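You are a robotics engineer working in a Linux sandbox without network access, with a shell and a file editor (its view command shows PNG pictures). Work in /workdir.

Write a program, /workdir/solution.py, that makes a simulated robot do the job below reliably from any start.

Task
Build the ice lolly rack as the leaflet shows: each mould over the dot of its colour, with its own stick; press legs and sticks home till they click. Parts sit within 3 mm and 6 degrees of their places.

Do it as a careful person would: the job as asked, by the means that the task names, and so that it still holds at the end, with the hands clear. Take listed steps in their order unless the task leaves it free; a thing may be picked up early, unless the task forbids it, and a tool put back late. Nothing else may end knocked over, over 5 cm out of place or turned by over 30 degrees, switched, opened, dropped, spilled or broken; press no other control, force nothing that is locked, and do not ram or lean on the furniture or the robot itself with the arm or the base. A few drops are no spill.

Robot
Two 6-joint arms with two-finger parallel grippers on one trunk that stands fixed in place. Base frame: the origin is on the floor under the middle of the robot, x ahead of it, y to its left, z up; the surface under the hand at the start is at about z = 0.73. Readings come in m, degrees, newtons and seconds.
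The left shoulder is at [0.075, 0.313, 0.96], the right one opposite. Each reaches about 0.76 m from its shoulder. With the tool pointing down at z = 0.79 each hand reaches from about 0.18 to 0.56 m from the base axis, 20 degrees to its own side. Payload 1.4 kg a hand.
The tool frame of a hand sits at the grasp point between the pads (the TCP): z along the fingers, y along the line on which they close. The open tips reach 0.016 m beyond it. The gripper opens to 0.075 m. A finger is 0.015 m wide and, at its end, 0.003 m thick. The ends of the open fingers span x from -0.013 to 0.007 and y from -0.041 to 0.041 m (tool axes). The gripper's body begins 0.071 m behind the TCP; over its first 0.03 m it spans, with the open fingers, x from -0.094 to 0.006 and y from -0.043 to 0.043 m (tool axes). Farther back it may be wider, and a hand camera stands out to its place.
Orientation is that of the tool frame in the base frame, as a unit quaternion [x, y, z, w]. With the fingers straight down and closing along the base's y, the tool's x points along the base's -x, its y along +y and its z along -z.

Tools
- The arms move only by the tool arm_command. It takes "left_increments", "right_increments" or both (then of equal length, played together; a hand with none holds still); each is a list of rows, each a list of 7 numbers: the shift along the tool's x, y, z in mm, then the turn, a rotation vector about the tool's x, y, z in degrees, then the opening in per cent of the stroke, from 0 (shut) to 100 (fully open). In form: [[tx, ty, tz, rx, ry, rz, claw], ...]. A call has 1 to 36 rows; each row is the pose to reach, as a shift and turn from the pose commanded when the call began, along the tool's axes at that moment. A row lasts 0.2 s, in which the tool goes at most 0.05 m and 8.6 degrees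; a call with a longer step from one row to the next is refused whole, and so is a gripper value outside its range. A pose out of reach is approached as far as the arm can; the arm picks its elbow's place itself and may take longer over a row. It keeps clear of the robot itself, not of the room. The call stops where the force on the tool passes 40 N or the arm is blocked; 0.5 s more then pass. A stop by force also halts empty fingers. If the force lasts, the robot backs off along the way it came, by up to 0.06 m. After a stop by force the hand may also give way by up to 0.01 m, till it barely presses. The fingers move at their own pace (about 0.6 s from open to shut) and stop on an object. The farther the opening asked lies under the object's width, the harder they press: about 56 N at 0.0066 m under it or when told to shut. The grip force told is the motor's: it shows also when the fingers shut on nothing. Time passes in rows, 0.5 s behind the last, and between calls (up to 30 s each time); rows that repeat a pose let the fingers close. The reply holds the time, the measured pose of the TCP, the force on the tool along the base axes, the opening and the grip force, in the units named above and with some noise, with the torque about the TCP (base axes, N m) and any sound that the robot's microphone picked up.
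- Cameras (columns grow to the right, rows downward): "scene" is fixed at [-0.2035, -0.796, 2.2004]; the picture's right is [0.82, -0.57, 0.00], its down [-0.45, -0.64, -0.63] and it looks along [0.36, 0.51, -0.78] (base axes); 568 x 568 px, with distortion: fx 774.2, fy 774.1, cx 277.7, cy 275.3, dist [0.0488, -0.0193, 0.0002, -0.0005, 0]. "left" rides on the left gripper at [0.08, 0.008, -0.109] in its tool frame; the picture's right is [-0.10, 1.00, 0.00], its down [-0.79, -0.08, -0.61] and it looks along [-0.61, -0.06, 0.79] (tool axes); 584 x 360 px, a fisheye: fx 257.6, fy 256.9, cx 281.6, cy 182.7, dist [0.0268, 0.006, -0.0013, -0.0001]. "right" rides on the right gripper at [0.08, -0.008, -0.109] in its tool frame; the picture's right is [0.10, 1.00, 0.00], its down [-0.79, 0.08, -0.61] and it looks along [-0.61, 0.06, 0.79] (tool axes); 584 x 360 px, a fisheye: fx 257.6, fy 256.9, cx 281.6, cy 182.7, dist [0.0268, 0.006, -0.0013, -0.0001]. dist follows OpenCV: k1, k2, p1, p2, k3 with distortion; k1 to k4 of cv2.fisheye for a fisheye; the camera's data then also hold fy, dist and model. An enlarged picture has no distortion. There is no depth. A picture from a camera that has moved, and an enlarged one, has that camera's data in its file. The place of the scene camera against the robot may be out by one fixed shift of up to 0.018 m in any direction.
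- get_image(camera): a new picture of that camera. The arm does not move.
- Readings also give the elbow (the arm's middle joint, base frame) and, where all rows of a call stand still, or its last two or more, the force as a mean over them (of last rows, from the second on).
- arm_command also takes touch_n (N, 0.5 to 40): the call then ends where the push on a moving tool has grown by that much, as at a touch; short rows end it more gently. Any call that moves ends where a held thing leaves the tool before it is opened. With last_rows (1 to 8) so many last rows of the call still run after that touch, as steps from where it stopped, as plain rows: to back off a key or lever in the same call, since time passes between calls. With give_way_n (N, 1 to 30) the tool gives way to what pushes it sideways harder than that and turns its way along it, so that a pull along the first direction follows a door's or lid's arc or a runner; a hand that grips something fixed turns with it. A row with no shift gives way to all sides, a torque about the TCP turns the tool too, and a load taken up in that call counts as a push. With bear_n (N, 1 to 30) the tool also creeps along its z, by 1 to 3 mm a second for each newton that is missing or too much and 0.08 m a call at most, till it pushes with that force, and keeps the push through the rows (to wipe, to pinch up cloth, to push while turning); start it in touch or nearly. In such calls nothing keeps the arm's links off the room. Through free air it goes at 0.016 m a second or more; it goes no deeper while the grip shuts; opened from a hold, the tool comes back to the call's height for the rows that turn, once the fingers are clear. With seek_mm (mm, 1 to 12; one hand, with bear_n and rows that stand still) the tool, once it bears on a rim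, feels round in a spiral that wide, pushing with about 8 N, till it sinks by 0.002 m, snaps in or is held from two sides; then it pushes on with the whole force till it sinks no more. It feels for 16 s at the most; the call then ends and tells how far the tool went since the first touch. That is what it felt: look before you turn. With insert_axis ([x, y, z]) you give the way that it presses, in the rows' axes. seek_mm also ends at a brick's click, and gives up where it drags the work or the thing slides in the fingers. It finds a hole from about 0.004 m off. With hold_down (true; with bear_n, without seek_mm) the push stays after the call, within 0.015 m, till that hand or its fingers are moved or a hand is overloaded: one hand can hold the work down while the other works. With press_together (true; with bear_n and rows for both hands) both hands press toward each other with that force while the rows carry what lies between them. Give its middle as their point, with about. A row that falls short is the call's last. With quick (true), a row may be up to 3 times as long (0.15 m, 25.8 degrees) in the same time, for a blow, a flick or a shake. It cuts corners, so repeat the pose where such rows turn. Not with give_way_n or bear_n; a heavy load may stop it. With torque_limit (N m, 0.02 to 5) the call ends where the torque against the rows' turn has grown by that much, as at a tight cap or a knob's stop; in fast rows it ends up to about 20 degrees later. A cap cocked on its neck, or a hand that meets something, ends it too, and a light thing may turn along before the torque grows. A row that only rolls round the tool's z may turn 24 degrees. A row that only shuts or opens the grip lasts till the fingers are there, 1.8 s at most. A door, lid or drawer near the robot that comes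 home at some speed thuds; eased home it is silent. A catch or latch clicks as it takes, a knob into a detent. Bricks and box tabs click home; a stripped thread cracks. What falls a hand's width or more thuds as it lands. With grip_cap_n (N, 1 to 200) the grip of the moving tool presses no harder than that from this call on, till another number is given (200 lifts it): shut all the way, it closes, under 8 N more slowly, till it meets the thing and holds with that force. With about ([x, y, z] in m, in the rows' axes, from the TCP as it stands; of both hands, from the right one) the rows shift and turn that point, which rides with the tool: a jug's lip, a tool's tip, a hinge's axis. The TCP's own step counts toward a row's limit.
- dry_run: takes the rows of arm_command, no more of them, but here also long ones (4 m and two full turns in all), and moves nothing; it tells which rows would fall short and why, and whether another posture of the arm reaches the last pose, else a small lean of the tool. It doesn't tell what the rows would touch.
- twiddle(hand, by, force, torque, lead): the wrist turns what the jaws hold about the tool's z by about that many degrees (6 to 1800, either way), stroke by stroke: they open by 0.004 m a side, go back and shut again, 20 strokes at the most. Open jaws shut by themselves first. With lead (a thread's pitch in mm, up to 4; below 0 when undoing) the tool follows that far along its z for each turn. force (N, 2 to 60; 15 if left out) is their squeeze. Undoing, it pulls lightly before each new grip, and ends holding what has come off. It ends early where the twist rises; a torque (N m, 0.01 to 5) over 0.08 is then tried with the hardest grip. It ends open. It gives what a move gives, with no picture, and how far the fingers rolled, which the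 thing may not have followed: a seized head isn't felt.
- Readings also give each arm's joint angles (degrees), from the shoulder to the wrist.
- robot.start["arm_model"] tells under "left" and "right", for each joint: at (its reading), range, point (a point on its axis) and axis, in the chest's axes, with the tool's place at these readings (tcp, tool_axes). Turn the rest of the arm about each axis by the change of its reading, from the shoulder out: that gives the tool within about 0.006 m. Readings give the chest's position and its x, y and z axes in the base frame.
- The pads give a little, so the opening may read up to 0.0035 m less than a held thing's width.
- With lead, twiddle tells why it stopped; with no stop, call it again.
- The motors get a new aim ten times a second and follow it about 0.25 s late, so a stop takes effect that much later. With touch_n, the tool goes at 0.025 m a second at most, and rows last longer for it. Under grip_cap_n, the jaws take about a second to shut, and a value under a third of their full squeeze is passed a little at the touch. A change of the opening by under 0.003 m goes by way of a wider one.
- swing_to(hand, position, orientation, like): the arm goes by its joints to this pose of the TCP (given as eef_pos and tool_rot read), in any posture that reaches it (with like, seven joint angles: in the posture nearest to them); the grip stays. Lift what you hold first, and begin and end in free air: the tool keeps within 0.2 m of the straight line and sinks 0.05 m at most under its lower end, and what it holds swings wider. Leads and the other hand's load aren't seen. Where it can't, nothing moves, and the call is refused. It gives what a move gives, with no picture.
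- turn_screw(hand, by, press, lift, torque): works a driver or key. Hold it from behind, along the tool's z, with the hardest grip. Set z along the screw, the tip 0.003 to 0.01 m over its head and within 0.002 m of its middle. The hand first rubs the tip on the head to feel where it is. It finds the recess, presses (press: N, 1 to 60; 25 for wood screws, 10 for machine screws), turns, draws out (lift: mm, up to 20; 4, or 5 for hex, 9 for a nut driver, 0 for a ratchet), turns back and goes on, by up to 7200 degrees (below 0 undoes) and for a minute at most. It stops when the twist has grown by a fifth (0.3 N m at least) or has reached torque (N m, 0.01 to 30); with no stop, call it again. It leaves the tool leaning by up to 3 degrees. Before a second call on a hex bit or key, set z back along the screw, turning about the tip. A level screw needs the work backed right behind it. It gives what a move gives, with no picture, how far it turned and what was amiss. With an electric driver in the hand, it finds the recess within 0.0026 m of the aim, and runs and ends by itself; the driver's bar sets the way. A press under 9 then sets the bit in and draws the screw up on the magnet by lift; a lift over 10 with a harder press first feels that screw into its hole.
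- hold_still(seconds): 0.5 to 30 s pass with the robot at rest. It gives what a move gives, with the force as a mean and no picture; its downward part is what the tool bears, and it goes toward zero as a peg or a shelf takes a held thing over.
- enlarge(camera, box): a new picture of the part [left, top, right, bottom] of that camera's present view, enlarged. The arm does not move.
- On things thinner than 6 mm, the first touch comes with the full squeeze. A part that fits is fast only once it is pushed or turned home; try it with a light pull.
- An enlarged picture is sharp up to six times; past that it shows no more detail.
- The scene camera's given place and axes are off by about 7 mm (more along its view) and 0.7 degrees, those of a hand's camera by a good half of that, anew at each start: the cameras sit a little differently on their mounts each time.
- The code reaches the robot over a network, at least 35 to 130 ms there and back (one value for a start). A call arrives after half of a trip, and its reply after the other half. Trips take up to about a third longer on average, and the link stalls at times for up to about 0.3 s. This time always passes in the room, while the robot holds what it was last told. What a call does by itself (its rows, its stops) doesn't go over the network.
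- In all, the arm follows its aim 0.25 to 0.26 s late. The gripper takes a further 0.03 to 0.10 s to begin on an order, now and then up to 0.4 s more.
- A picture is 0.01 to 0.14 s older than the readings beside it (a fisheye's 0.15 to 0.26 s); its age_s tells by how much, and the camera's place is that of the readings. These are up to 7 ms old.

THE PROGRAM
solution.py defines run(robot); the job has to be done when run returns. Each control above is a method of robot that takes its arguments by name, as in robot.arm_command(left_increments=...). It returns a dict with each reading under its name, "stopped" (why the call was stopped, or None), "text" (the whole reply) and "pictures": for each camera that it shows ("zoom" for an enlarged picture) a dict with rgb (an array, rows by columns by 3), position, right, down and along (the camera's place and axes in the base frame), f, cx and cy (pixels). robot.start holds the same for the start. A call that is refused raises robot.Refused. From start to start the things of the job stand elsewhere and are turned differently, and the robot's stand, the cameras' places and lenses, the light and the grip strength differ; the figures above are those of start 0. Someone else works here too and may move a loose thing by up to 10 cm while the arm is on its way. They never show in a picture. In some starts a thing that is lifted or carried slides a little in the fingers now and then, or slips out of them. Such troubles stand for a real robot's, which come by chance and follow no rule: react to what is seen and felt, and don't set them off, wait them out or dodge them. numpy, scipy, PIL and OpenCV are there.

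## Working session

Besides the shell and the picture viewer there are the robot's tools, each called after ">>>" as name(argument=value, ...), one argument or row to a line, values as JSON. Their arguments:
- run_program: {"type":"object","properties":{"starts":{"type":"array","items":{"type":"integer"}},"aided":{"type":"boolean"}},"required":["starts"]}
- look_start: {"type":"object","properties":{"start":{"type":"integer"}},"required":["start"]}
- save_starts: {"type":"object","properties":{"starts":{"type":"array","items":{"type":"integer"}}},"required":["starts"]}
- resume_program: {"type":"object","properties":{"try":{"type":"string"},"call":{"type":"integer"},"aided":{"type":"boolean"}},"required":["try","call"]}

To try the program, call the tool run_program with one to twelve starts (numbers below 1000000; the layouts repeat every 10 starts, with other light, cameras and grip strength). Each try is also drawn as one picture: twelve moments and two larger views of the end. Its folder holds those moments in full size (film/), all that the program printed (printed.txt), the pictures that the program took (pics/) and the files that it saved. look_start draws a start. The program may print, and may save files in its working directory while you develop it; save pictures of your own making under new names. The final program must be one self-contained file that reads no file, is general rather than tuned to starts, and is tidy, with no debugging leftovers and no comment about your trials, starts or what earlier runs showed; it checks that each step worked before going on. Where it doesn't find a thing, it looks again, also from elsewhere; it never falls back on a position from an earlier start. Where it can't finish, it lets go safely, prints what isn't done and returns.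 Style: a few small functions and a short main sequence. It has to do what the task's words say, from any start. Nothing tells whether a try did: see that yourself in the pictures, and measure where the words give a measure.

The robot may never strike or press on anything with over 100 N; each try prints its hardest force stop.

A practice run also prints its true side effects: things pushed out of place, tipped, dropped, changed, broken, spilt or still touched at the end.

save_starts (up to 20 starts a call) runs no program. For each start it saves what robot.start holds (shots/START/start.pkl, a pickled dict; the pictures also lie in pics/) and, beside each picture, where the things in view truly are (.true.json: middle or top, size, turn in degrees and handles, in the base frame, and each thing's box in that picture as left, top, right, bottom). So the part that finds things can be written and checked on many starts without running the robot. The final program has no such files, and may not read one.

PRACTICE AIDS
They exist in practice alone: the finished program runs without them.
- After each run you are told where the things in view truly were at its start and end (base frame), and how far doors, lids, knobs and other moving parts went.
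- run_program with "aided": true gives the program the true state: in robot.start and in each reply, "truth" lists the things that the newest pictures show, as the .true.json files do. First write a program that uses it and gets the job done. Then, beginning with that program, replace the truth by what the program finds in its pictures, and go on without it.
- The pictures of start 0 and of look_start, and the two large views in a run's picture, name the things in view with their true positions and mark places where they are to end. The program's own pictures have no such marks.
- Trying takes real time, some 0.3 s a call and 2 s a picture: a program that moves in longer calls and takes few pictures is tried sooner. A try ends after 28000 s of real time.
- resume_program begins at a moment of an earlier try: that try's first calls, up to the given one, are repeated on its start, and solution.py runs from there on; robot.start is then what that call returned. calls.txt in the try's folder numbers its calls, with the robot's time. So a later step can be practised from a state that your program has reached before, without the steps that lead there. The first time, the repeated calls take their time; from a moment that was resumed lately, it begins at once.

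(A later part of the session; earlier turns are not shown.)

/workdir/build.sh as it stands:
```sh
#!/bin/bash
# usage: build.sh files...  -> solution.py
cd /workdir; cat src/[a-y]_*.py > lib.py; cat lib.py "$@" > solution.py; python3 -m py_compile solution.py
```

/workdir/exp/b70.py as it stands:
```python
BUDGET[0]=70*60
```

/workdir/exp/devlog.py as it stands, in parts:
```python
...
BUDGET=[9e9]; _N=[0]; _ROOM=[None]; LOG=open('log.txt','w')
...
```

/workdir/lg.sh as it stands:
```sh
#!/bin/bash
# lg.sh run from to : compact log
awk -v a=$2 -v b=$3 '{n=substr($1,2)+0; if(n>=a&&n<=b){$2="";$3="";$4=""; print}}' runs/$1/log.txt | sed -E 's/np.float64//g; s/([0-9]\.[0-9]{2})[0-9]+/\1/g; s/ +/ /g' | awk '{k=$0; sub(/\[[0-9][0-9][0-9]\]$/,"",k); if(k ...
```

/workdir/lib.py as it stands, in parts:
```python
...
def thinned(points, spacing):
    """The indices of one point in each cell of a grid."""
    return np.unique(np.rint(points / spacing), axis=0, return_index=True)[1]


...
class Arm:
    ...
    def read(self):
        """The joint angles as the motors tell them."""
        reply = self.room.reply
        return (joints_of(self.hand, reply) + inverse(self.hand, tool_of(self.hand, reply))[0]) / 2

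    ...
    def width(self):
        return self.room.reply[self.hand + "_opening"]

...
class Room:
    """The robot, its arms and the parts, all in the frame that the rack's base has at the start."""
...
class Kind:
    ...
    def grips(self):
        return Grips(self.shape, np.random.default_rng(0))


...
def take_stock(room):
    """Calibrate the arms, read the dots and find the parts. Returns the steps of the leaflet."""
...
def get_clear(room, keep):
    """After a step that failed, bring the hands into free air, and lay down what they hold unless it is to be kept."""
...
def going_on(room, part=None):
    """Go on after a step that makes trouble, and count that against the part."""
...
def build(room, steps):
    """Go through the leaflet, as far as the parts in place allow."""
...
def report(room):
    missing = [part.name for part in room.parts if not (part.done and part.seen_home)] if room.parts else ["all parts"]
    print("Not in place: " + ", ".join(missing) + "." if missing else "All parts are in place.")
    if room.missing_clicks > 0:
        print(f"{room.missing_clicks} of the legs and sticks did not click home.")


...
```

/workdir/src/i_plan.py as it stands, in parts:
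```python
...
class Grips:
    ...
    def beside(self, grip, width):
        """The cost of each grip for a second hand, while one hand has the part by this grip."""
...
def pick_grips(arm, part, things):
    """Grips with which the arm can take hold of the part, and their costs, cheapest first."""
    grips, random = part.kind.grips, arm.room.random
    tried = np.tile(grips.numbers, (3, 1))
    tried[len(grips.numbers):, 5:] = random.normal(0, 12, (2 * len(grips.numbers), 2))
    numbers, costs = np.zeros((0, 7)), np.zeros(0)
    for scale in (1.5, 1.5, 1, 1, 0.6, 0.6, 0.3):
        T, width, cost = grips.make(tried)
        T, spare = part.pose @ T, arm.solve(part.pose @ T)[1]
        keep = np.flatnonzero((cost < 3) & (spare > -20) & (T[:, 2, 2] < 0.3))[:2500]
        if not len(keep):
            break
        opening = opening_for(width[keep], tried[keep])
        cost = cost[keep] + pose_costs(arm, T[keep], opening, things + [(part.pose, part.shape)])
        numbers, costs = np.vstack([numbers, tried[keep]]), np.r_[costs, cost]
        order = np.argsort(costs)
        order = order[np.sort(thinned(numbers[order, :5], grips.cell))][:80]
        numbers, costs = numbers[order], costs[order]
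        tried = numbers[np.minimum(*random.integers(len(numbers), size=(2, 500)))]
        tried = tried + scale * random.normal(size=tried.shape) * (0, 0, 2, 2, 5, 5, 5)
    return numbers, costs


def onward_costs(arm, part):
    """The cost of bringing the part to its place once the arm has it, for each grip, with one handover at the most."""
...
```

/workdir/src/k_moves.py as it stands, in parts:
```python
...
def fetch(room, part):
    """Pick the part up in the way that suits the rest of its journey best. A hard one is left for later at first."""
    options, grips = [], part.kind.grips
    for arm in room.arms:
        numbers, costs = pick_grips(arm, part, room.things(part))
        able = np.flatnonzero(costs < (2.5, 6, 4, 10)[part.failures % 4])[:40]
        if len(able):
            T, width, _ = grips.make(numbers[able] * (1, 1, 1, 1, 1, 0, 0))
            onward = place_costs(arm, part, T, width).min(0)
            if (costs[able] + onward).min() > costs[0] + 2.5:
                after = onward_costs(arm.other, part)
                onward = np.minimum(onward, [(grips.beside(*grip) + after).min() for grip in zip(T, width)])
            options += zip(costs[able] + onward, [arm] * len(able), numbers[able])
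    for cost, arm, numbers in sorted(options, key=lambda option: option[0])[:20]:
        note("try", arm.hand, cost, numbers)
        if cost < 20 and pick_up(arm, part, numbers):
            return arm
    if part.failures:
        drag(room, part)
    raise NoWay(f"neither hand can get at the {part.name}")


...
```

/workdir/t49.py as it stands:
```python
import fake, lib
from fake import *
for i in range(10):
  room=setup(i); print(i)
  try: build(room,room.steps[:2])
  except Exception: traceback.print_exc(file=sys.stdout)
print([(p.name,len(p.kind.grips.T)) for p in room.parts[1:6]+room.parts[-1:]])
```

```bash
cd /workdir; python3 - <<'E'
p='src/i_plan.py'; s=open(p).read()
s=s.replace("grips.cell))][:80]","grips.cell))][:400]").replace("random.integers(len(numbers), size=(2, 500))","random.integers(min(len(numbers), 90), size=(2, 500))")
open(p,'w').write(s)
p='src/k_moves.py'; s=open(p).read()
s=s.replace("[part.failures % 4])[:40]","[part.failures % 4])")
s=s.replace("""                after = onward_costs(arm.other, part)
                onward = np.minimum(onward, [(grips.beside(*grip) + after).min() for grip in zip(T, width)])
""","""                after = onward_costs(arm.other, part)
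                for k in np.sort(thinned(numbers[able, :5], 1.5 * grips.cell))[:40]:
                    onward[k] = min(onward[k], (grips.beside(T[k], width[k]) + after).min())
""")
open(p,'w').write(s)
E
./build.sh exp/devlog.py exp/b70.py; export OMP_NUM_THREADS=1; (python3 fake.py 3 > v/f_a.txt 2>&1 &); python3 t49.py | cut -c1-150; sleep 100; cut -c1-110 v/f_a.txt
```

```text
0
#1 t0 c0 ===== pan 0
#9 t12 c3 try right 1.958 [  1.     0.    -2.53  21.22 155.34   2.83   0.38]
#19 t28 c3 own right 0.5243 pass None
1
#1 t0 c3 ===== pan 0
#9 t11 c5 try right 1.5 [  1.     1.    -2.28  22.16 200.65  -3.35   1.56]
#18 t25 c5 own right 0.2197 pass None
2
#1 t0 c6 ===== pan 0
#9 t11 c8 try right 1.445 [  1.     1.    -0.12  26.33 178.94   0.91  -0.49]
#18 t24 c8 own right 0.06473 pass None
3
#1 t0 c9 ===== pan 0
#9 t12 c10 try right 2.001 [  1.     0.    -4.87  20.85 152.96   0.4    0.56]
#18 t26 c11 own right 0.339 pass None
4
#1 t0 c11 ===== pan 0
#9 t11 c13 try right 1.923 [  1.     1.   -20.75  22.24 207.56   4.73  -1.53]
#19 t27 c13 own right 0.2536 pass None
5
#1 t0 c14 ===== pan 0
#9 t12 c16 try right 1.606 [  1.     1.     2.45  20.8  187.5    4.19  -1.61]
#18 t26 c16 own right 0.525 pass None
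6
#1 t0 c17 ===== pan 0
#10 t13 c18 try right 1.333 [  1.     0.     0.23  21.22 181.57   1.9    0.26]
#19 t25 c19 own right 0.1967 pass None
7
#1 t0 c19 ===== pan 0
#9 t13 c21 try right 1.356 [  1.     0.     0.26  20.85 183.15  -3.43   2.35]
#18 t27 c21 own right 0.2467 pass None
8
#1 t0 c22 ===== pan 0
#10 t15 c24 try right 1.633 [  1.     1.     3.17  21.09 198.9    1.1    3.55]
#19 t28 c24 own right 0.2609 pass None
9
#1 t0 c25 ===== pan 0
#9 t11 c32 try right 1.363 [  1.     1.     3.02  21.87 169.47   6.18  -6.5 ]
#18 t24 c33 own right 0.1666 pass None
[('pan', 826), ('leg', 852), ('leg', 852), ('plate', 341), ('red mould', 1017), ('purple stick', 654)]
LAYOUT 3
#1 t0 c0 ===== pan 0
#9 t12 c2 try right 2.001 [  1.     0.    -4.87  20.85 152.96   0.4    0.56]
#18 t26 c2 own right 0.339 pass None
#42 t58 c3 ===== leg 0
#51 t74 c6 try left 0.389 [  1.     0.     1.23  26.78 166.91   1.14   5.03]
#61 t93 c7 own left 0.02079 pass None
#86 t129 c7 ===== leg 0
#95 t144 c9 try left 0.6056 [  1.     0.     0.16  28.94 143.53   4.99   6.56]
#105 t161 c9 own left 0.1567 pass None
#130 t196 c10 ===== plate 0
#139 t209 c12 try left 0.6172 [  1.     1.     0.04  -3.34 204.76  -1.48  -3.96]
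#148 t222 c12 own left 0.07358 pass None
#171 t250 c12 ===== red mould 0
#181 t268 c15 try left 1.817 [  1.     1.     0.71  12.45 230.91   4.21   4.15]
#191 t284 c15 own left 0.3688 pass None
#208 t308 c15 ===== orange mould 0
#217 t325 c22 try left 4.402 [  1.     0.     4.08 -38.46 228.63 -15.89   4.09]
#217 t325 c23 try left 4.517 [  1.     0.    -8.37  -2.75 245.12 -12.35  -1.78]
#226 t338 c24 own left 26.1 pass (np.float64(4.806746936163488), np.float64(0.0225), array([  1.43,   0.  , -2
#243 t366 c31 own right 76.11 pass (np.float64(2.8137001919389135), np.float64(0.0385), array([   0.  ,    1.7
#259 t387 c31 own left 0.2843 pass None
#278 t418 c33 ===== yellow mould 0
#287 t433 c35 try left 1.494 [  1.     0.    -4.37  13.63 147.88  -4.55  -6.83]
#297 t449 c35 own left 0.1597 pass None
#314 t473 c36 ===== green mould 0
#323 t488 c38 try left 1.399 [  0.     0.   -13.1   13.06 156.28  -1.86  -2.3 ]
#333 t504 c38 own left 0.21 pass None
#351 t529 c38 ===== blue mould 0
#360 t543 c40 try left 1.371 [  0.     0.   -11.15  14.41 154.93   3.17   2.22]
#369 t555 c41 own left 0.2245 pass None
#386 t577 c41 ===== purple mould 0
#395 t593 c43 try left 1.423 [  0.     0.     3.97  14.33 138.88   5.84   4.74]
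#404 t606 c43 own left 0.3296 pass None
#422 t630 c44 ===== red stick 0
#431 t645 c59 try right 3 [  1.     1.    -5.79 -18.94 327.32  -0.19  -2.52]
#440 t659 c60 own right 61.96 pass (np.float64(2.326046906455026), np.float64(0.0085), array([  -8.06,   -0.  
#457 t684 c61 own left 0.1056 pass None
#479 t721 c62 ===== orange stick 0
#487 t733 c74 try right 2.884 [  0.     1.    -5.   -20.   322.23  -1.08   1.83]
#496 t747 c75 own right 52.73 pass (np.float64(2.3311159770555476), np.float64(0.0085), array([-12.61,   0.  ,
#513 t774 c76 own left 0.1139 pass None
#531 t796 c76 ===== yellow stick 0
#539 t811 c83 try right 2.823 [  0.     0.   -12.06 -20.63 262.52  -0.47  -1.11]
#549 t830 c83 own right 60.54 pass (np.float64(2.341141651987281), np.float64(0.0085), array([-12.61,   0.  , 
#567 t858 c84 own left 0.1226 pass None
#585 t881 c84 ===== green stick 0
#593 t894 c90 try right 3.204 [  1.     1.     6.42 -40.49 108.47   5.96  -1.51]
#603 t910 c90 own right 48.94 pass (np.float64(2.358744670209584), np.float64(0.0085), array([-12.61,   0.  , 
#621 t938 c90 own left 0.1406 pass None
#639 t960 c91 ===== blue stick 0
#647 t973 c100 try left 2.981 [  0.     0.     1.51 -37.53 316.95   2.93   1.45]
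#660 t1000 c101 own left 51.41 pass (np.float64(2.404893384206026), np.float64(0.0085), array([-12.61,   0.  ,
#679 t1036 c104 own right 0.1914 pass None
#698 t1061 c106 ===== purple stick 0
#706 t1075 c107 try right 1.407 [  1.     0.     2.53  -0.82 228.42  -4.05   2.62]
#715 t1088 c107 own right 0.6512 pass None
END 3 [] calls 759 pics 139 t 1156 cpu 110
```

```bash
cd /workdir; cat > exp/short.py <<'E'
BUDGET[0]=32*60
def _run(robot):
    room=Room(robot)
    with going_on(room):
        steps=take_stock(room)
        k=int(abs(room.robot_pose[0,3])*1e4)%3
        steps=[steps[0],steps[2],steps[3],[steps[4][k],steps[4][k+3],steps[4][(k+1)%3]],[steps[5][k],steps[5][k+3],steps[5][(k+1)%3]]]
        build(room,steps)
    get_clear(room,keep=False)
    report(room)
E
./build.sh exp/devlog.py exp/short.py
```

```text
(no output)
```

>>> run_program(
  starts=[40,42,43,44,46,47],
  aided=true,
)

```text
start 40: the program ran to its end; ended at 1012 s after 602 calls; force stops 0; side effects: lolly green stick is still touched; picture: runs/022_start40/film.png
truly, at the start (base frame, m): drip pan middle [0.37, -0.21, 0.752], turned -90.0 degrees; rack plate middle [0.33, 0.09, 0.756], turned -90.0 degrees; lolly mould middle [0.63, 0.425, 0.77], turned 12.0 degrees; lolly mould middle [0.45, 0.513, 0.781], turned 88.0 degrees; lolly mould middle [0.443, 0.341, 0.781], turned -97.0 degrees; lolly mould middle [0.49, 0.411, 0.781], turned -44.0 degrees; lolly mould middle [0.563, 0.191, 0.781], turned 98.0 degrees; lolly mould middle [0.502, 0.282, 0.781], turned 176.0 degrees; rack leg middle [0.375, 0.425, 0.791], turned -90.0 degrees; rack leg middle [0.375, 0.345, 0.791], turned -90.0 degrees; lolly stick middle [0.471, -0.215, 0.758], turned 30.0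 degrees; lolly stick middle [0.652, -0.138, 0.745], turned 97.0 degrees; lolly stick middle [0.458, -0.323, 0.753], turned 142.0 degrees; lolly stick middle [0.441, -0.285, 0.754], turned 48.0 degrees; lolly stick middle [0.577, -0.026, 0.758], turned -159.0 degrees; lolly stick middle [0.284, -0.15, 0.76], turned 26.0 degrees
truly, at the end (base frame, m): drip pan middle [0.37, -0.21, 0.752], turned -90.0 degrees; rack plate middle [0.455, 0.09, 0.833], turned -90.0 degrees; lolly mould middle [0.454, 0.189, 0.812], turned -89.0 degrees; lolly mould middle [0.454, 0.15, 0.812], turned 91.0 degrees; lolly mould middle [0.443, 0.341, 0.781], turned -97.0 degrees; lolly mould middle [0.455, 0.07, 0.812], turned -89.0 degrees; lolly mould middle [0.563, 0.191, 0.781], turned 98.0 degrees; lolly mould middle [0.502, 0.282, 0.781], turned 176.0 degrees; rack leg middle [0.455, 0.227, 0.796], turned -90.0 degrees; rack leg middle [0.455, -0.047, 0.796], turned -90.0 degrees; lolly stick middle [0.454, 0.189, 0.842], turned 89.0 degrees; lolly stick middle [0.652, -0.138, 0.745], turned 97.0 degrees; lolly stick middle [0.452, -0.32, 0.758], turned -41.0 degrees; lolly stick middle [0.456, 0.07, 0.921], turned 90.0 degrees; lolly stick middle [0.577, -0.026, 0.758], turned -159.0 degrees; lolly stick middle [0.284, -0.15, 0.76], turned 26.0 degrees
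CRASH

start 42: the program ran to its end; ended at 1106 s after 664 calls; force stops 0; side effects: lolly orange stick is still touched; picture: runs/022_start42/film.png
truly, at the start (base frame, m): drip pan middle [0.394, -0.444, 0.752], turned 100.0 degrees; rack plate middle [0.33, -0.06, 0.756], turned -90.0 degrees; lolly mould middle [0.482, 0.267, 0.781], turned 18.0 degrees; lolly mould middle [0.299, 0.149, 0.781], turned -180.0 degrees; lolly mould middle [0.633, 0.218, 0.77], turned 75.0 degrees; lolly mould middle [0.549, 0.04, 0.781], turned -29.0 degrees; lolly mould middle [0.473, 0.336, 0.781], turned 179.0 degrees; lolly mould middle [0.366, 0.351, 0.781], turned 161.0 degrees; rack leg middle [0.375, 0.275, 0.791], turned -90.0 degrees; rack leg middle [0.375, 0.195, 0.791], turned -90.0 degrees; lolly stick middle [0.482, -0.427, 0.758], turned -54.0 degrees; lolly stick middle [0.477, -0.259, 0.758], turned 18.0 degrees; lolly stick middle [0.606, -0.489, 0.747], turned 108.0 degrees; lolly stick middle [0.647, -0.316, 0.746], turned -85.0 degrees; lolly stick middle [0.369, -0.206, 0.758], turned 139.0 degrees; lolly stick middle [0.602, -0.411, 0.76], turned -175.0 degrees
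truly, at the end (base frame, m): drip pan middle [0.394, -0.444, 0.752], turned 100.0 degrees; rack plate middle [0.455, -0.06, 0.833], turned -90.0 degrees; lolly mould middle [0.455, 0.038, 0.812], turned 90.0 degrees; lolly mould middle [0.456, -0.001, 0.812], turned 90.0 degrees; lolly mould middle [0.633, 0.218, 0.77], turned 75.0 degrees; lolly mould middle [0.455, -0.081, 0.812], turned -91.0 degrees; lolly mould middle [0.473, 0.336, 0.781], turned 179.0 degrees; lolly mould middle [0.366, 0.351, 0.781], turned 161.0 degrees; rack leg middle [0.455, 0.077, 0.796], turned -90.0 degrees; rack leg middle [0.454, -0.197, 0.796], turned -90.0 degrees; lolly stick middle [0.455, 0.038, 0.842], turned -91.0 degrees; lolly stick middle [0.455, -0.001, 0.861], turned 90.0 degrees; lolly stick middle [0.606, -0.489, 0.747], turned 108.0 degrees; lolly stick middle [0.455, -0.082, 0.843], turned 89.0 degrees; lolly stick middle [0.381, -0.201, 0.758], turned 118.0 degrees; lolly stick middle [0.602, -0.411, 0.76], turned -175.0 degrees
the leg is caught on something.
the leg is caught on something.
CRASH

start 43: the program ran to its end; ended at 1057 s after 612 calls; force stops 0; side effects: lolly red stick is still touched; picture: runs/022_start43/film.png
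truly, at the start (base frame, m): drip pan middle [0.305, -0.334, 0.752], turned 85.0 degrees; rack plate middle [0.33, 0.04, 0.756], turned -90.0 degrees; lolly mould middle [0.614, 0.493, 0.775], turned -7.0 degrees; lolly mould middle [0.503, 0.413, 0.754], turned -96.0 degrees; lolly mould middle [0.599, 0.299, 0.782], turned 13.0 degrees; lolly mould middle [0.393, 0.435, 0.781], turned -53.0 degrees; lolly mould middle [0.55, 0.019, 0.781], turned -70.0 degrees; lolly mould middle [0.46, 0.329, 0.781], turned 137.0 degrees; rack leg middle [0.375, 0.375, 0.791], turned -90.0 degrees; rack leg middle [0.375, 0.295, 0.791], turned -90.0 degrees; lolly stick middle [0.483, -0.285, 0.758], turned -167.0 degrees; lolly stick middle [0.398, -0.144, 0.758], turned -156.0 degrees; lolly stick middle [0.471, -0.437, 0.756], turned -172.0 degrees; lolly stick middle [0.536, -0.089, 0.758], turned 50.0 degrees; lolly stick middle [0.468, -0.169, 0.758], turned -161.0 degrees; lolly stick middle [0.477, -0.358, 0.758], turned 35.0 degrees
truly, at the end (base frame, m): drip pan middle [0.305, -0.334, 0.752], turned 85.0 degrees; rack plate middle [0.456, 0.042, 0.833], turned -90.0 degrees; lolly mould middle [0.456, 0.142, 0.812], turned -90.0 degrees; lolly mould middle [0.503, 0.413, 0.754], turned -96.0 degrees; lolly mould middle [0.456, 0.063, 0.812], turned -90.0 degrees; lolly mould middle [0.393, 0.435, 0.781], turned -53.0 degrees; lolly mould middle [0.55, 0.019, 0.781], turned -70.0 degrees; lolly mould middle [0.456, -0.058, 0.812], turned 90.0 degrees; rack leg middle [0.455, 0.178, 0.796], turned -90.0 degrees; rack leg middle [0.455, -0.096, 0.796], turned 90.0 degrees; lolly stick middle [0.426, 0.122, 0.927], turned -71.0 degrees; lolly stick middle [0.398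, -0.144, 0.758], turned -156.0 degrees; lolly stick middle [0.456, 0.063, 0.842], turned 90.0 degrees; lolly stick middle [0.536, -0.089, 0.758], turned 50.0 degrees; lolly stick middle [0.468, -0.169, 0.758], turned -161.0 degrees; lolly stick middle [0.455, -0.058, 0.842], turned 89.0 degrees
CRASH

start 44: the program ran to its end; ended at 1135 s after 659 calls; force stops 0; side effects: none; picture: runs/022_start44/film.png
truly, at the start (base frame, m): drip pan middle [0.42, -0.31, 0.752], turned -90.0 degrees; rack plate middle [0.38, -0.01, 0.756], turned -90.0 degrees; lolly mould middle [0.7, 0.415, 0.77], turned 130.0 degrees; lolly mould middle [0.5, 0.441, 0.776], turned 4.0 degrees; lolly mould middle [0.692, 0.266, 0.77], turned 143.0 degrees; lolly mould middle [0.411, 0.413, 0.781], turned 69.0 degrees; lolly mould middle [0.558, 0.4, 0.782], turned 22.0 degrees; lolly mould middle [0.597, 0.006, 0.781], turned -141.0 degrees; rack leg middle [0.425, 0.325, 0.791], turned -90.0 degrees; rack leg middle [0.425, 0.245, 0.791], turned -90.0 degrees; lolly stick middle [0.499, -0.332, 0.758], turned 146.0 degrees; lolly stick middle [0.601, -0.063, 0.758], turned -154.0 degrees; lolly stick middle [0.516, -0.233, 0.758], turned -18.0 degrees; lolly stick middle [0.684, -0.417, 0.747], turned 94.0 degrees; lolly stick middle [0.594, -0.124, 0.758], turned -151.0 degrees; lolly stick middle [0.521, -0.405, 0.758], turned -150.0 degrees
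truly, at the end (base frame, m): drip pan middle [0.42, -0.31, 0.752], turned -90.0 degrees; rack plate middle [0.504, -0.01, 0.833], turned -90.0 degrees; lolly mould middle [0.505, 0.089, 0.812], turned 90.0 degrees; lolly mould middle [0.499, 0.413, 0.781], turned -5.0 degrees; lolly mould middle [0.692, 0.266, 0.77], turned 143.0 degrees; lolly mould middle [0.503, -0.03, 0.812], turned 90.0 degrees; lolly mould middle [0.558, 0.4, 0.782], turned 23.0 degrees; lolly mould middle [0.597, 0.006, 0.781], turned -141.0 degrees; rack leg middle [0.505, -0.147, 0.796], turned 90.0 degrees; rack leg middle [0.504, 0.127, 0.796], turned -90.0 degrees; lolly stick middle [0.499, -0.332, 0.758], turned 146.0 degrees; lolly stick middle [0.601, -0.063, 0.758], turned -154.0 degrees; lolly stick middle [0.516, -0.233, 0.758], turned -18.0 degrees; lolly stick middle [0.684, -0.417, 0.747], turned 94.0 degrees; lolly stick middle [0.594, -0.124, 0.758], turned -151.0 degrees; lolly stick middle [0.521, -0.405, 0.758], turned -150.0 degrees
the left arm falls short.
the leg is not seen well in the hand.
the leg is not seen well in the hand.
the fingers have missed the leg.
the leg is caught on something.
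the leg is caught on something.
CRASH

start 46: the program ran to its end; ended at 1065 s after 646 calls; force stops 0; side effects: lolly green stick is still touched; picture: runs/022_start46/film.png
truly, at the start (base frame, m): drip pan middle [0.32, -0.31, 0.752], turned -90.0 degrees; rack plate middle [0.28, -0.01, 0.756], turned -90.0 degrees; lolly mould middle [0.475, 0.437, 0.77], turned -88.0 degrees; lolly mould middle [0.285, 0.406, 0.781], turned 61.0 degrees; lolly mould middle [0.41, 0.242, 0.781], turned -37.0 degrees; lolly mould middle [0.589, 0.425, 0.77], turned 67.0 degrees; lolly mould middle [0.609, 0.239, 0.743], turned 174.0 degrees; lolly mould middle [0.513, -0.031, 0.781], turned -105.0 degrees; rack leg middle [0.325, 0.325, 0.791], turned -90.0 degrees; rack leg middle [0.325, 0.245, 0.791], turned -90.0 degrees; lolly stick middle [0.481, -0.507, 0.747], turned -124.0 degrees; lolly stick middle [0.441, -0.287, 0.758], turned 99.0 degrees; lolly stick middle [0.252, -0.359, 0.758], turned 96.0 degrees; lolly stick middle [0.545, -0.374, 0.758], turned -28.0 degrees; lolly stick middle [0.417, -0.206, 0.757], turned -129.0 degrees; lolly stick middle [0.433, -0.368, 0.758], turned 29.0 degrees
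truly, at the end (base frame, m): drip pan middle [0.32, -0.31, 0.752], turned -90.0 degrees; rack plate middle [0.404, -0.011, 0.833], turned -90.0 degrees; lolly mould middle [0.405, 0.09, 0.812], turned -90.0 degrees; lolly mould middle [0.405, 0.049, 0.812], turned 90.0 degrees; lolly mould middle [0.41, 0.242, 0.781], turned -37.0 degrees; lolly mould middle [0.404, -0.031, 0.812], turned 88.0 degrees; lolly mould middle [0.609, 0.239, 0.743], turned 174.0 degrees; lolly mould middle [0.513, -0.031, 0.781], turned -105.0 degrees; rack leg middle [0.405, 0.127, 0.796], turned -90.0 degrees; rack leg middle [0.404, -0.147, 0.796], turned -90.0 degrees; lolly stick middle [0.405, 0.09, 0.842], turned 90.0 degrees; lolly stick middle [0.441, -0.287, 0.758], turned 99.0 degrees; lolly stick middle [0.252, -0.359, 0.758], turned 96.0 degrees; lolly stick middle [0.404, -0.031, 0.905], turned -90.0 degrees; lolly stick middle [0.418, -0.205, 0.758], turned -130.0 degrees; lolly stick middle [0.433, -0.368, 0.758], turned 29.0 degrees
CRASH

start 47: the program ran to its end; ended at 1058 s after 613 calls; force stops 0; side effects: lolly red stick is still touched; picture: runs/022_start47/film.png
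truly, at the start (base frame, m): drip pan middle [0.376, -0.415, 0.752], turned 85.0 degrees; rack plate middle [0.28, -0.01, 0.756], turned -90.0 degrees; lolly mould middle [0.299, 0.206, 0.781], turned 94.0 degrees; lolly mould middle [0.584, 0.318, 0.77], turned 89.0 degrees; lolly mould middle [0.525, -0.129, 0.781], turned 139.0 degrees; lolly mould middle [0.25, 0.317, 0.781], turned 132.0 degrees; lolly mould middle [0.392, 0.39, 0.781], turned 38.0 degrees; lolly mould middle [0.511, 0.014, 0.781], turned 26.0 degrees; rack leg middle [0.325, 0.325, 0.791], turned -90.0 degrees; rack leg middle [0.325, 0.245, 0.791], turned -90.0 degrees; lolly stick middle [0.556, -0.507, 0.747], turned 50.0 degrees; lolly stick middle [0.297, -0.284, 0.758], turned 174.0 degrees; lolly stick middle [0.25, -0.364, 0.758], turned 92.0 degrees; lolly stick middle [0.399, -0.247, 0.758], turned -141.0 degrees; lolly stick middle [0.459, -0.265, 0.758], turned 59.0 degrees; lolly stick middle [0.569, -0.394, 0.752], turned 179.0 degrees
truly, at the end (base frame, m): drip pan middle [0.376, -0.415, 0.752], turned 85.0 degrees; rack plate middle [0.405, -0.01, 0.833], turned -90.0 degrees; lolly mould middle [0.404, 0.091, 0.812], turned 90.0 degrees; lolly mould middle [0.584, 0.318, 0.77], turned 89.0 degrees; lolly mould middle [0.404, 0.01, 0.812], turned 91.0 degrees; lolly mould middle [0.25, 0.317, 0.781], turned 132.0 degrees; lolly mould middle [0.392, 0.39, 0.781], turned 38.0 degrees; lolly mould middle [0.404, -0.11, 0.812], turned 89.0 degrees; rack leg middle [0.405, 0.127, 0.796], turned -90.0 degrees; rack leg middle [0.405, -0.147, 0.796], turned -90.0 degrees; lolly stick middle [0.294, -0.195, 0.998], turned -171.0 degrees; lolly stick middle [0.297, -0.284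, 0.758], turned 174.0 degrees; lolly stick middle [0.404, 0.01, 0.842], turned -90.0 degrees; lolly stick middle [0.399, -0.247, 0.758], turned -141.0 degrees; lolly stick middle [0.459, -0.265, 0.758], turned 59.0 degrees; lolly stick middle [0.404, -0.11, 0.842], turned 90.0 degrees
CRASH
```

```bash
cd /workdir; for s in 40 42 43 44 46 47; do echo == $s; grep -E "=====|TROUBLE|HEARD|STOPPED" runs/022_start$s/log.txt | awk '{$3="";$4=""; printf "%s |", $0}' | sed -E 's/ +/ /g; s/heard: //g; s/HEARD //g; s/===== //g' | cut -c1-1500; echo; done
```

```text
== 40
#146 t209 leg 0 |#185 t304 ['snap'] |#193 t316 leg 0 |#230 t378 ['snap'] |#238 t390 plate 0 |#281 t471 ['pop, pop'] |#363 t596 ['snap'] |#381 t630 ['snap'] |#383 t635 red mould 0 |#420 t700 green mould 0 |#458 t764 orange mould 0 |#500 t833 red stick 0 |#553 t929 ['snap'] |#561 t939 green stick 0 |

== 42
#140 t184 leg 0 |#175 t272 ['snap'] |#183 t283 leg 0 |#207 t330 TROUBLE the leg is caught on something |#207 t330 leg 1 |#234 t384 TROUBLE the leg is caught on something |#234 t384 leg 2 |#276 t465 ['snap'] |#288 t480 plate 0 |#319 t534 ['pop'] |#325 t542 ['pop'] |#351 t582 ['snap'] |#369 t614 ['snap'] |#371 t619 red mould 0 |#407 t680 green mould 0 |#443 t735 orange mould 0 |#480 t799 red stick 0 |#539 t901 ['snap'] |#547 t912 green stick 0 |#598 t997 ['pop, pop'] |#602 t1004 ['snap, snap, snap'] |#611 t1015 orange stick 0 |

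== 43
#139 t190 leg 0 |#173 t279 ['snap'] |#181 t291 leg 0 |#216 t352 ['snap'] |#224 t363 plate 0 |#265 t442 ['pop'] |#267 t445 ['pop'] |#272 t453 ['snap'] |#273 t455 ['pop'] |#295 t489 ['snap'] |#312 t520 ['snap'] |#314 t526 yellow mould 0 |#353 t592 purple mould 0 |#391 t653 red mould 0 |#440 t745 yellow stick 0 |#475 t810 ['pop, pop'] |#479 t817 ['snap'] |#480 t818 ['pop'] |#512 t876 ['snap, snap'] |#514 t879 ['pop, pop, snap'] |#515 t880 ['snap, snap'] |#526 t896 purple stick 0 |#556 t952 ['pop, pop'] |#558 t955 ['snap'] |#559 t956 ['pop'] |#565 t966 ['snap'] |#566 t967 ['snap'] |#567 t969 ['pop'] |#575 t979 red stick 0 |

== 44
#145 t192 leg 0 |#180 t276 ['snap'] |#189 t289 leg 0 |#208 t330 STOPPED left None 0.0131 |#208 t330 TROUBLE the left arm falls short |#209 t333 leg 1 |#228 t373 TROUBLE the leg is not seen well in the hand |#228 t373 leg 2 |#248 t416 TROUBLE the leg is not seen well in the hand |#255 t436 leg 3 |#361 t600 TROUBLE the fingers have missed the leg |#361 t600 leg 4 |#388 t656 TROUBLE the leg is caught on something |#388 t656 leg 5 |#417 t717 TROUBLE the leg is caught on something |#417 t717 leg 6 |#454 t785 ['snap'] |#462 t796 plate 0 |#510 t892 ['pop'] |#512 t895 ['pop'] |#538 t936 ['snap'] |#554 t965 ['snap'] |#556 t970 red mould 0 |#602 t1044 green mould 0 |#652 t1119 orange mould 0 |

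== 46
#149 t209 leg 0 |#185 t300 ['snap'] |#194 t313 leg 0 |#272 t428 ['snap'] |#273 t430 ['pop'] |#297 t463 ['pop'] |#313 t496 ['snap'] |#330 t525 ['snap'] |#332 t530 plate 0 |#375 t601 ['pop'] |#377 t604 ['pop'] |#402 t639 ['snap'] |#418 t671 ['snap'] |#420 t676 red mould 0 |#462 t747 green mould 0 |#501 t807 orange mould 0 |#541 t878 red stick 0 |#595 t974 ['snap'] |#604 t985 green stick 0 |

== 47
#144 t195 leg 0 |#175 t281 ['snap'] |#184 t294 leg 0 |#220 t353 ['snap'] |#229 t365 plate 0 |#270 t447 ['pop'] |#271 t448 ['pop'] |#295 t486 ['snap'] |#311 t516 ['snap'] |#313 t521 yellow mould 0 |#347 t574 purple mould 0 |#390 t643 red mould 0 |#437 t734 yellow stick 0 |#501 t852 ['snap'] |#509 t862 purple stick 0 |#586 t1005 ['snap'] |#594 t1015 red stick 0 |
```

```bash
cd /workdir; ./lg.sh 022_start43 425 612 150
```

```text
#425 watch 0.70 0.64 [ 0.92 -0.37 -1.74 -1.67 1.17 0.01] 0.03 [063]
#428 watch 0.65 0.58 [ 1. -0.49 -2.25 -1.3 1.16 0.33] 0.03 [064]
#428 onto 0.85 [ 0.48 0.55 -0.13 0.01 -0. 0.01] [ 0.5 -1.47 -0.06 -2.15 -1.93 4.17 -1.43 0.8 1.05 -1.2 ] [065]
#428 in hand [ 1.3 -0.65 -2.23 -1.45 1.64 0.09]
#432 entered [ 0.8 -0.3 52.9] h52.9 [-0.1 -0.2 -0.1] [-0.1, -0.3, 0.0] m0
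#433 lowered [ 1.8 -0.4 16.9] h16.9 [-0.1 -0.3 -0.2] [0.3, -0.1, 1.0] m0
#440 onto 0.78 [ 0.34 0.29 -0.34 -0. -0. -0.04] [ 0.31 -0.8 0.36 -1.92] [070]
#440 sits red mould 0.84 [ 0.81 -0.3 0.03 -1.18 0.02 -0.42] 0.20 [072]
#440 ===== yellow stick 0
#449 inspect 0.92 [ 1.71 -0.59 -0.77 0.12 -0.02 -3.07] [074]
#449 try right 1.75 [ 0. 1. 6.66 -1.93 261.49 1.68 4.75]
#454 pre-grasp 0.94 [-0.64 1.3 0.47 -0.01 0.64 2.11] [075]
#457 gripped [ 0.55 0.29 0.77 -0.28 -0.25 -0.13] 0.02 0.02
#459 own right 0.97 pass None
#463 watch 0.95 1.28 [-1.59 0.3 2.75 1.67 0.45 -4.08] 0.02 [076]
#466 watch 0.82 0.87 [ 0.32 0.27 -1.22 1.42 0.51 -4.16] 0.02 [077]
#466 onto 0.70 [-0.97 -1.2 0.07 -0. -0. -0. ] [-0.86 0.59 0.69 0.14] [078]
#466 in hand [ 0.24 0.38 -1.18 1.55 0.47 -4.2 ]
#468 entered [-0.9 -0.8 44.5] h44.5 [-0. 0.2 0. ] [-0.1, -2.2, -1.5] m0
#469 lowered [ 0.5 0.1 35.3] h35.3 [ 0.5 -0.2 -0.2] [-0.8, 0.1, 1.8] m0
#470 press 1 [ 1.4 0.4 34.5] h34.5 [ 0.5 -0.4 -0.3] [0.5, -1.4, 2.3] m1
#471 press 2.6 [ 0.7 0.8 29.8] h29.8 [ 0.4 -0.4 0.1] [0.4, -0.2, 3.7] m1
#472 press 2.6 [ 1.1 0.3 27.9] h27.9 [ 0.6 -0.5 -0.1] [-1.5, -0.3, 4.0] m1
#473 press 4.2 [ 1.8 0.3 27.3] h27.3 [ 0.7 -0.6 -0.5] [-1.1, -0.2, 6.8] m1
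#474 press 5.8 [ 1.7 0.5 27.5] h27.5 [ 0.8 -0.8 -0.3] [0.3, 1.6, 7.2] m1
#475 HEARD ['heard: pop, pop']
#475 press 7.4 [-2.4 -2.3 8.9] h8.9 [-1.7 1.6 0.4] [0.7, 1.4, 5.2] m3
#476 press 7.4 [0.3 0.7 8.2] h8.2 [ 1. -0.4 -0.4] [-1.8, -1.7, 9.6] m3
#477 press 9 [0.5 0.6 8.3] h8.3 [ 1.3 -0.8 -0.6] [-1.3, -0.9, 8.1] m3
#478 press 10.6 [0.3 0.7 7.9] h7.9 [ 1. -0.6 -0.5] [-1.8, 1.3, 9.7] m3
#479 HEARD ['heard: snap']
#479 press 12.2 [0.4 0.6 8.2] h8.2 [ 1.1 -0.7 -0.5] [-1.8, -0.6, 11.9] m2
#480 HEARD ['heard: pop']
#480 relaxed [ 0.4 -0.3 6.7] h6.7 [ 0.9 -0.6 -0.7] [0.7, 1.6, 1.1] m3
#487 onto 0.69 [ 1.56 1.34 -0.54 -0. 0. 0.32] [-0.07 0.11 0.01 -0.83] [080]
#487 sits yellow stick 0.60 [-2.57 -2.6 6.82 -0.11 0.17 1.46] 6.87 [082]
#500 onto 0.79 [-0.2 -0.24 0.18 0.01 0. -0.19] [-0.05 -1.02 2.02 -0.46 0.26 -1.66] [084]
#500 sits yellow stick 0.70 [-2.63 -3.86 6.28 0.21 -0.03 2.08] 6.31 [087]
#512 HEARD ['heard: snap, snap']
#512 press on yellow stick 0 4 [-1.6 -2.8 7.87] 1
#513 press on yellow stick 0 7 [-1.57 -2.63 7.79] 1
#514 HEARD ['heard: pop, pop, snap']
#514 press on yellow stick 0 10 [-3.64 0.23 2.68] 2
#515 HEARD ['heard: snap, snap']
#515 press on yellow stick 0 10 [-0.93 -1.09 2.49] 0
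#526 onto 0.91 [-0.31 -0.22 0.18 0.03 -0. 0.14] [ 0.38 1.05 0.42 1.6 -0.72 -1.29] [090]
#526 sits yellow stick 0.61 [ 0.24 -0.29 0.49 -0.23 -0.04 -0.41] 0.53 [093]
#526 ===== purple stick 0
#535 inspect 0.96 [ 1.07 0.33 -0.52 0.13 0.24 -1.22] [096]
#535 try right 1.58 [ 1. 0. 2.76 2.26 234.1 -0.47 -3.48]
#539 pre-grasp 0.97 [ 0.03 0.11 -0.76 -0.39 -0.07 0.52] [097]
#542 gripped [ 0. -0.3 -0.18 0.07 -0.25 0.02] 0.04 0.04
#544 own right 0.85 pass None
#548 watch 0.63 7.82 [-2.57 -0.49 3.15 -0.4 2.77 1.24] 0.04 [098]
#552 watch 0.81 0.98 [-0.21 0.36 -0.15 1.92 -0.18 2.6 ] 0.04 [099]
#552 onto 0.74 [ 0.1 0.27 0.09 -0. 0. 0. ] [ 0.23 -0.27 -0.01 0.17] [100]
#552 in hand [-0.28 0.36 -0.17 1.89 -0.11 2.66]
#555 entered [ 0.6 0.4 45.7] h45.7 [ 0.3 -0.2 -0.3] [2.6, -0.8, -0.7] m0
#556 HEARD ['heard: pop, pop']
#556 lowered [ 2.4 0.8 35.2] h35.2 [ 0.6 -1. -0.3] [0.2, -0.7, 1.5] m2
#557 press 1 [ 1.9 1.4 34.6] h34.6 [ 1.1 -0.9 -0.2] [1.5, 0.5, 2.4] m3
#558 HEARD ['heard: snap']
#558 press 2.6 [ 1.1 0.4 29.2] h29.2 [ 0.4 -0.7 -0.3] [0.0, 0.3, 2.2] m2
#559 HEARD ['heard: pop']
#559 press 2.6 [ 0.9 0.8 28.5] h28.5 [ 0.7 -0.9 -0.1] [0.3, 0.3, 3.4] m3
#560 press 4.2 [ 1.1 1. 27.3] h27.3 [ 0.7 -0.9 0. ] [-1.5, 0.4, 4.8] m3
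#561 press 5.8 [ 1.2 1. 24.2] h24.2 [ 0.4 -0.5 -0.1] [0.2, -0.5, 6.9] m3
#562 press 5.8 [ 1.4 0.9 19.5] h19.5 [ 0.2 -0.3 -0.2] [-0.2, 0.3, 7.1] m3
#563 press 5.8 [ 1.5 0.7 15.1] h15.1 [ 0.1 -0.3 -0.3] [0.3, -0.2, 6.6] m3
#564 press 5.8 [1.5 0.5 9.8] h9.8 [-0.1 -0.4 -0.2] [0.3, 0.2, 6.6] m3
#565 HEARD ['heard: snap']
#565 press 5.8 [1.5 0.4 4.7] h4.7 [-0.2 -0.4 -0.2] [0.2, -0.4, 6.6] m2
#566 HEARD ['heard: snap']
#566 press 5.8 [1.6 0.6 2. ] h2.0 [-0. -0.5 -0.2] [-1.0, -1.4, 8.0] m1
#567 HEARD ['heard: pop']
#567 press 7.4 [0.8 1. 1.8] h1.8 [ 0.3 -0.3 -0.1] [-0.9, 0.4, 8.9] m2
#568 relaxed [0.8 1.1 0.6] h0.6 [ 0.6 -0.2 -0.3] [0.5, 0.4, 3.4] m2
#575 onto 0.85 [ 1.11 0.44 -0.55 0. -0. -0.14] [-2.24 -0.39 1.32 1.46] [102]
#575 sits purple stick 0.66 [-0.23 0.43 0.48 0.38 -0.1 -1.15] 0.54 [104]
#575 ===== red stick 0
#584 inspect 0.95 [-0.33 0.58 -1.03 0.3 0.03 -0.92] [106]
#584 try right 3.02 [ 1. 1. 1.1 0.1 321.31 2.92 2.73]
#589 pre-grasp 0.96 [ 0.15 0.81 1.28 0.35 0.23 -0.83] [107]
#592 gripped [-0.23 0.92 -0.9 -0.06 -0.05 0.09] 0.04 0.04
#594 own right 52.98 pass ((2.33), (0.00), array([ 8.05, 0. , 31.86, 0. , 163.1 , 0. ]), array([-140.26, 25.47, 229.51, -51.77, 82.46, 86.63]))
#598 watch 1 8.64 [ 0.27 -0. 1.19 0.19 -0.5 -1.09] 0.04 [108]
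#601 watch 0.89 1.04 [ 1.94 -1.1 -1.48 -1.92 -1.17 -2.84] 0.04 [109]
#605 pre-grasp 1 [ 0.23 0.62 -0.84 0.62 0.15 0.42] [110]
#608 gripped [-0.6 0.81 0.81 -0.35 -0.13 0.2 ] 0.00 0.00
#611 own left 0.04 pass None
```

```bash
cd /workdir; ./lg.sh 022_start42 183 280 170; echo; ./lg.sh 022_start44 189 440 170
```

```text
#183 onto 0.97 [-1.07 0.45 0.65 0. 0. -0.3 ] [ 0.08 0.45 -1.1 0.07] [007]
#183 sits leg 0.92 [ 0.26 0.39 -0.49 0.24 -0.15 0.09] 0.54 [009]
#183 ===== leg 0
#191 inspect 0.94 [ 0.61 -0.03 0.25 -0.13 -0.28 0.15] [011]
#191 try right 0.58 [ 1. 0. -4. 23. 141.73 0. 0. ]
#198 pre-grasp 0.90 [-0.38 -0.52 -0.24 0.38 0.27 -0.21] [012]
#202 gripped [ 0.66 1. 0.23 -0.26 0.18 -0.05] 0.05 0.05
#207 TROUBLE the leg is caught on something
#207 ===== leg 1
#216 inspect 0.91 [-0.24 1.66 0.93 0.35 -0.48 1.19] [013]
#216 try right 0.56 [ 1. 0. -3.09 24.66 153.45 4.39 6.39]
#223 pre-grasp 0.91 [ 0.09 -0.46 0.28 -0.14 0.1 -0.39] [014]
#227 gripped [-1.02 0.86 0.43 -0.03 -0.27 -0.34] 0.05 0.05
#234 TROUBLE the leg is caught on something
#234 ===== leg 2
#244 inspect 0.87 [-0.85 -0.15 -0.16 0.31 0.75 8.16] [015]
#244 try right 0.60 [ 1. 0. 2.07 23.66 153.08 2.62 5.62]
#250 pre-grasp 0.91 [ 0.26 -0.85 0.38 -0.19 0.18 -0.33] [016]
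#253 gripped [-0.07 -0.18 0.66 0.19 -0.18 0.01] 0.05 0.05
#255 own right 0.08 pass None
#259 watch 0.82 2.93 [ 0.86 -0.02 -2.28 -1.94 -3.72 -4.38] 0.05 [017]
#263 watch 0.77 1.21 [-0.94 -0.17 -2.07 -1.75 3.25 -5.25] 0.05 [018]
#266 watch 0.79 1.06 [-0.23 -0.2 -2.24 -1.92 2.96 -5.65] 0.05 [019]
#266 onto 0.90 [-0.47 0.26 0.41 0.01 -0.03 0.03] [-0.45 1.13 1.01 1.49 -1.23 -3.2 ] [020]
#266 in hand [-0.39 -0.01 -2.11 -1.87 2.88 -5.44]
#271 over [-2.7 -2.8 14. ] h14.0 [-8. 4.9 0. ] [-0.9, -0.4, -1.2] m0
#272 low [-1.5 -2.5 9.6] h9.6 [-7.9 4.6 -0.1] [-0.5, -0.2, 0.7] m0
#273 feel 1 [-2.6 -2.5 7.9] h7.9 [-7.9 4.9 -0. ] [1.8, 0.8, 2.5] m0
#274 feel 1 [-2.2 -2.7 8.5] h8.5 [-8. 4.8 0.1] [6.0, 1.6, 3.1] m0
#275 feel 0 [-0.3 -2.5 2.5] h2.5 [-8.1 5.2 0.1] [-1.8, -1.4, 0.9] m0
#276 HEARD ['heard: snap']
#276 upright [ 0.5 -2. -0.7] h-0.7 [-0.3 0.3 0. ] [2.8, 1.6, 2.4] m-1
#277 relaxed [ 0.2 -2.2 -0.7] h-0.7 [-0.4 0.6 -0. ] [-2.3, 0.0, 1.5] m0

#189 onto 0.98 [-0.24 -0.06 0.2 -0. 0. 0.32] [-0.14 0.37 -0.4 1.33] [007]
#189 sits leg 0.88 [ 1.13 0.95 -1.88 0.29 -0.34 -1.21] 1.99 [009]
#189 ===== leg 0
#197 inspect 0.20 [ 4.22 -4.61 -3.74 -3.62 -1.13 -5.7 ] [011]
#197 inspect wider 0.02 0.64 [012]
#197 try left 4.35 [ 0. 0. 29.64 58.68 246.85 -19.33 9.5 ]
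#201 pre-grasp 0.65 [-0.55 1. 0.91 0.02 -0.09 1.37] [013]
#205 gripped [ 0.07 1.24 -0.46 -0.46 0.21 -0.06] 0.00 0.00
#208 STOPPED left None 0.01
#208 TROUBLE the left arm falls short
#209 ===== leg 1
#209 own left 49.7 pass ((2.06), (0.00), array([-24.41, 0. , 44.04, 0. , 171.97, 0. ]), array([-134.83, 217.4 , 118.58, 18.63, -52.03, 89.12]))
#214 watch 0.39 4.36 [-13.62 -0.53 3.91 -3.57 46.41 1.93] 0.01 [014]
#218 watch 0.18 1.24 [-3.6 1.29 3.21 -0.55 48.24 -3.51] 0.01 [015]
#221 watch 0.21 1.27 [-20.84 43.02 84.78 136.43 -34.94 -29.62] 0.01 [016]
#225 watch 0.16 1.05 [-10.43 12.48 56.33 120.68 -53.87 -86.16] 0.01 [017]
#228 watch 0.16 0.77 [-13.31 -0.37 2.75 -1.03 61.92 -1.48] 0.01 [018]
#228 TROUBLE the leg is not seen well in the hand
#228 ===== leg 2
#228 own left 49.7 pass ((2.06), (0.00), array([-24.41, 0. , 44.04, 0. , 171.97, 0. ]), array([-107.26, 134.22, 150.83, -5.02, -48.18, 77.15]))
#234 watch 0.65 2.19 [-17.32 -0.91 -5.29 -4.07 29.14 -2.49] 0.01 [019]
#238 watch 0.32 1.53 [-15.27 0.23 6.54 1.15 41.23 -0.81] 0.01 [020]
#241 watch 0.23 1.08 [-8.64 1.93 10.35 4.62 46.64 -2.39] 0.01 [021]
#244 watch 0.21 0.92 [ -4.92 45.93 119.01 -87.13 121.65 -46.64] 0.01 [022]
#248 watch 0.22 0.72 [ 42.74 -1.47 119.53 -135.72 82.16 77.65] 0.01 [023]
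#248 TROUBLE the leg is not seen well in the hand
#255 ===== leg 3
#262 inspect 0.09 [-3.1 1.59 2.39 -0.59 -2.74 3.04] [024]
#262 inspect wider 0.02 0.2 [025]
#271 inspect wider 0.13 0.32 [026]
#347 inspect 0.94 [-0.3 0.57 0.46 -0.05 0.04 0.08] [027]
#347 try right 1.22 [ 1. 1. 0.79 54.9 246.85 4.79 -0.77]
#355 pre-grasp 0.85 [-0.94 -2.18 0.16 1.1 0.44 0.13] [028]
#359 gripped [-7.55 -0.86 -1.18 0.06 -0.68 -0.63] 0.06 0.05
#361 TROUBLE the fingers have missed the leg
#361 ===== leg 4
#370 inspect 0.95 [ 0.72 0.5 -0.08 0.19 -0.38 0.01] [029]
#370 try right 1.25 [ 1. 1. 0.62 53.84 247.96 5.93 -0.03]
#378 pre-grasp 0.87 [-1.49 -2.42 0.03 1.25 0.72 0.1 ] [030]
#382 gripped [ 0.43 0.5 -0.02 0.36 0.03 0.09] 0.05 0.05
#388 TROUBLE the leg is caught on something
#388 ===== leg 5
#398 inspect 0.93 [ 3.46 2.75 0.95 -1.3 -2.66 3.91] [031]
#398 try right 1.11 [ 1. 1. -1.21 48.39 245.47 7.38 2.29]
#406 pre-grasp 0.88 [-1.59 -2.16 -0.14 1.19 0.42 0.18] [032]
#412 gripped [ 0.2 1.1 0.02 -0.1 -0.15 -0.02] 0.05 0.05
#417 TROUBLE the leg is caught on something
#417 ===== leg 6
#426 inspect 0.92 [ 2.71 4.91 -7.84 -0.27 -1.61 7.17] [033]
#426 try left 1.04 [ 1. 1. -2.73 40.84 238.96 6.11 5.92]
#431 pre-grasp 0.91 [-0.09 0.19 0.72 0.14 -0.01 -0.02] [034]
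#435 gripped [ 0.71 -0.19 0.44 -0.12 0.09 0.03] 0.05 0.05
#437 own left 0.47 pass None
```

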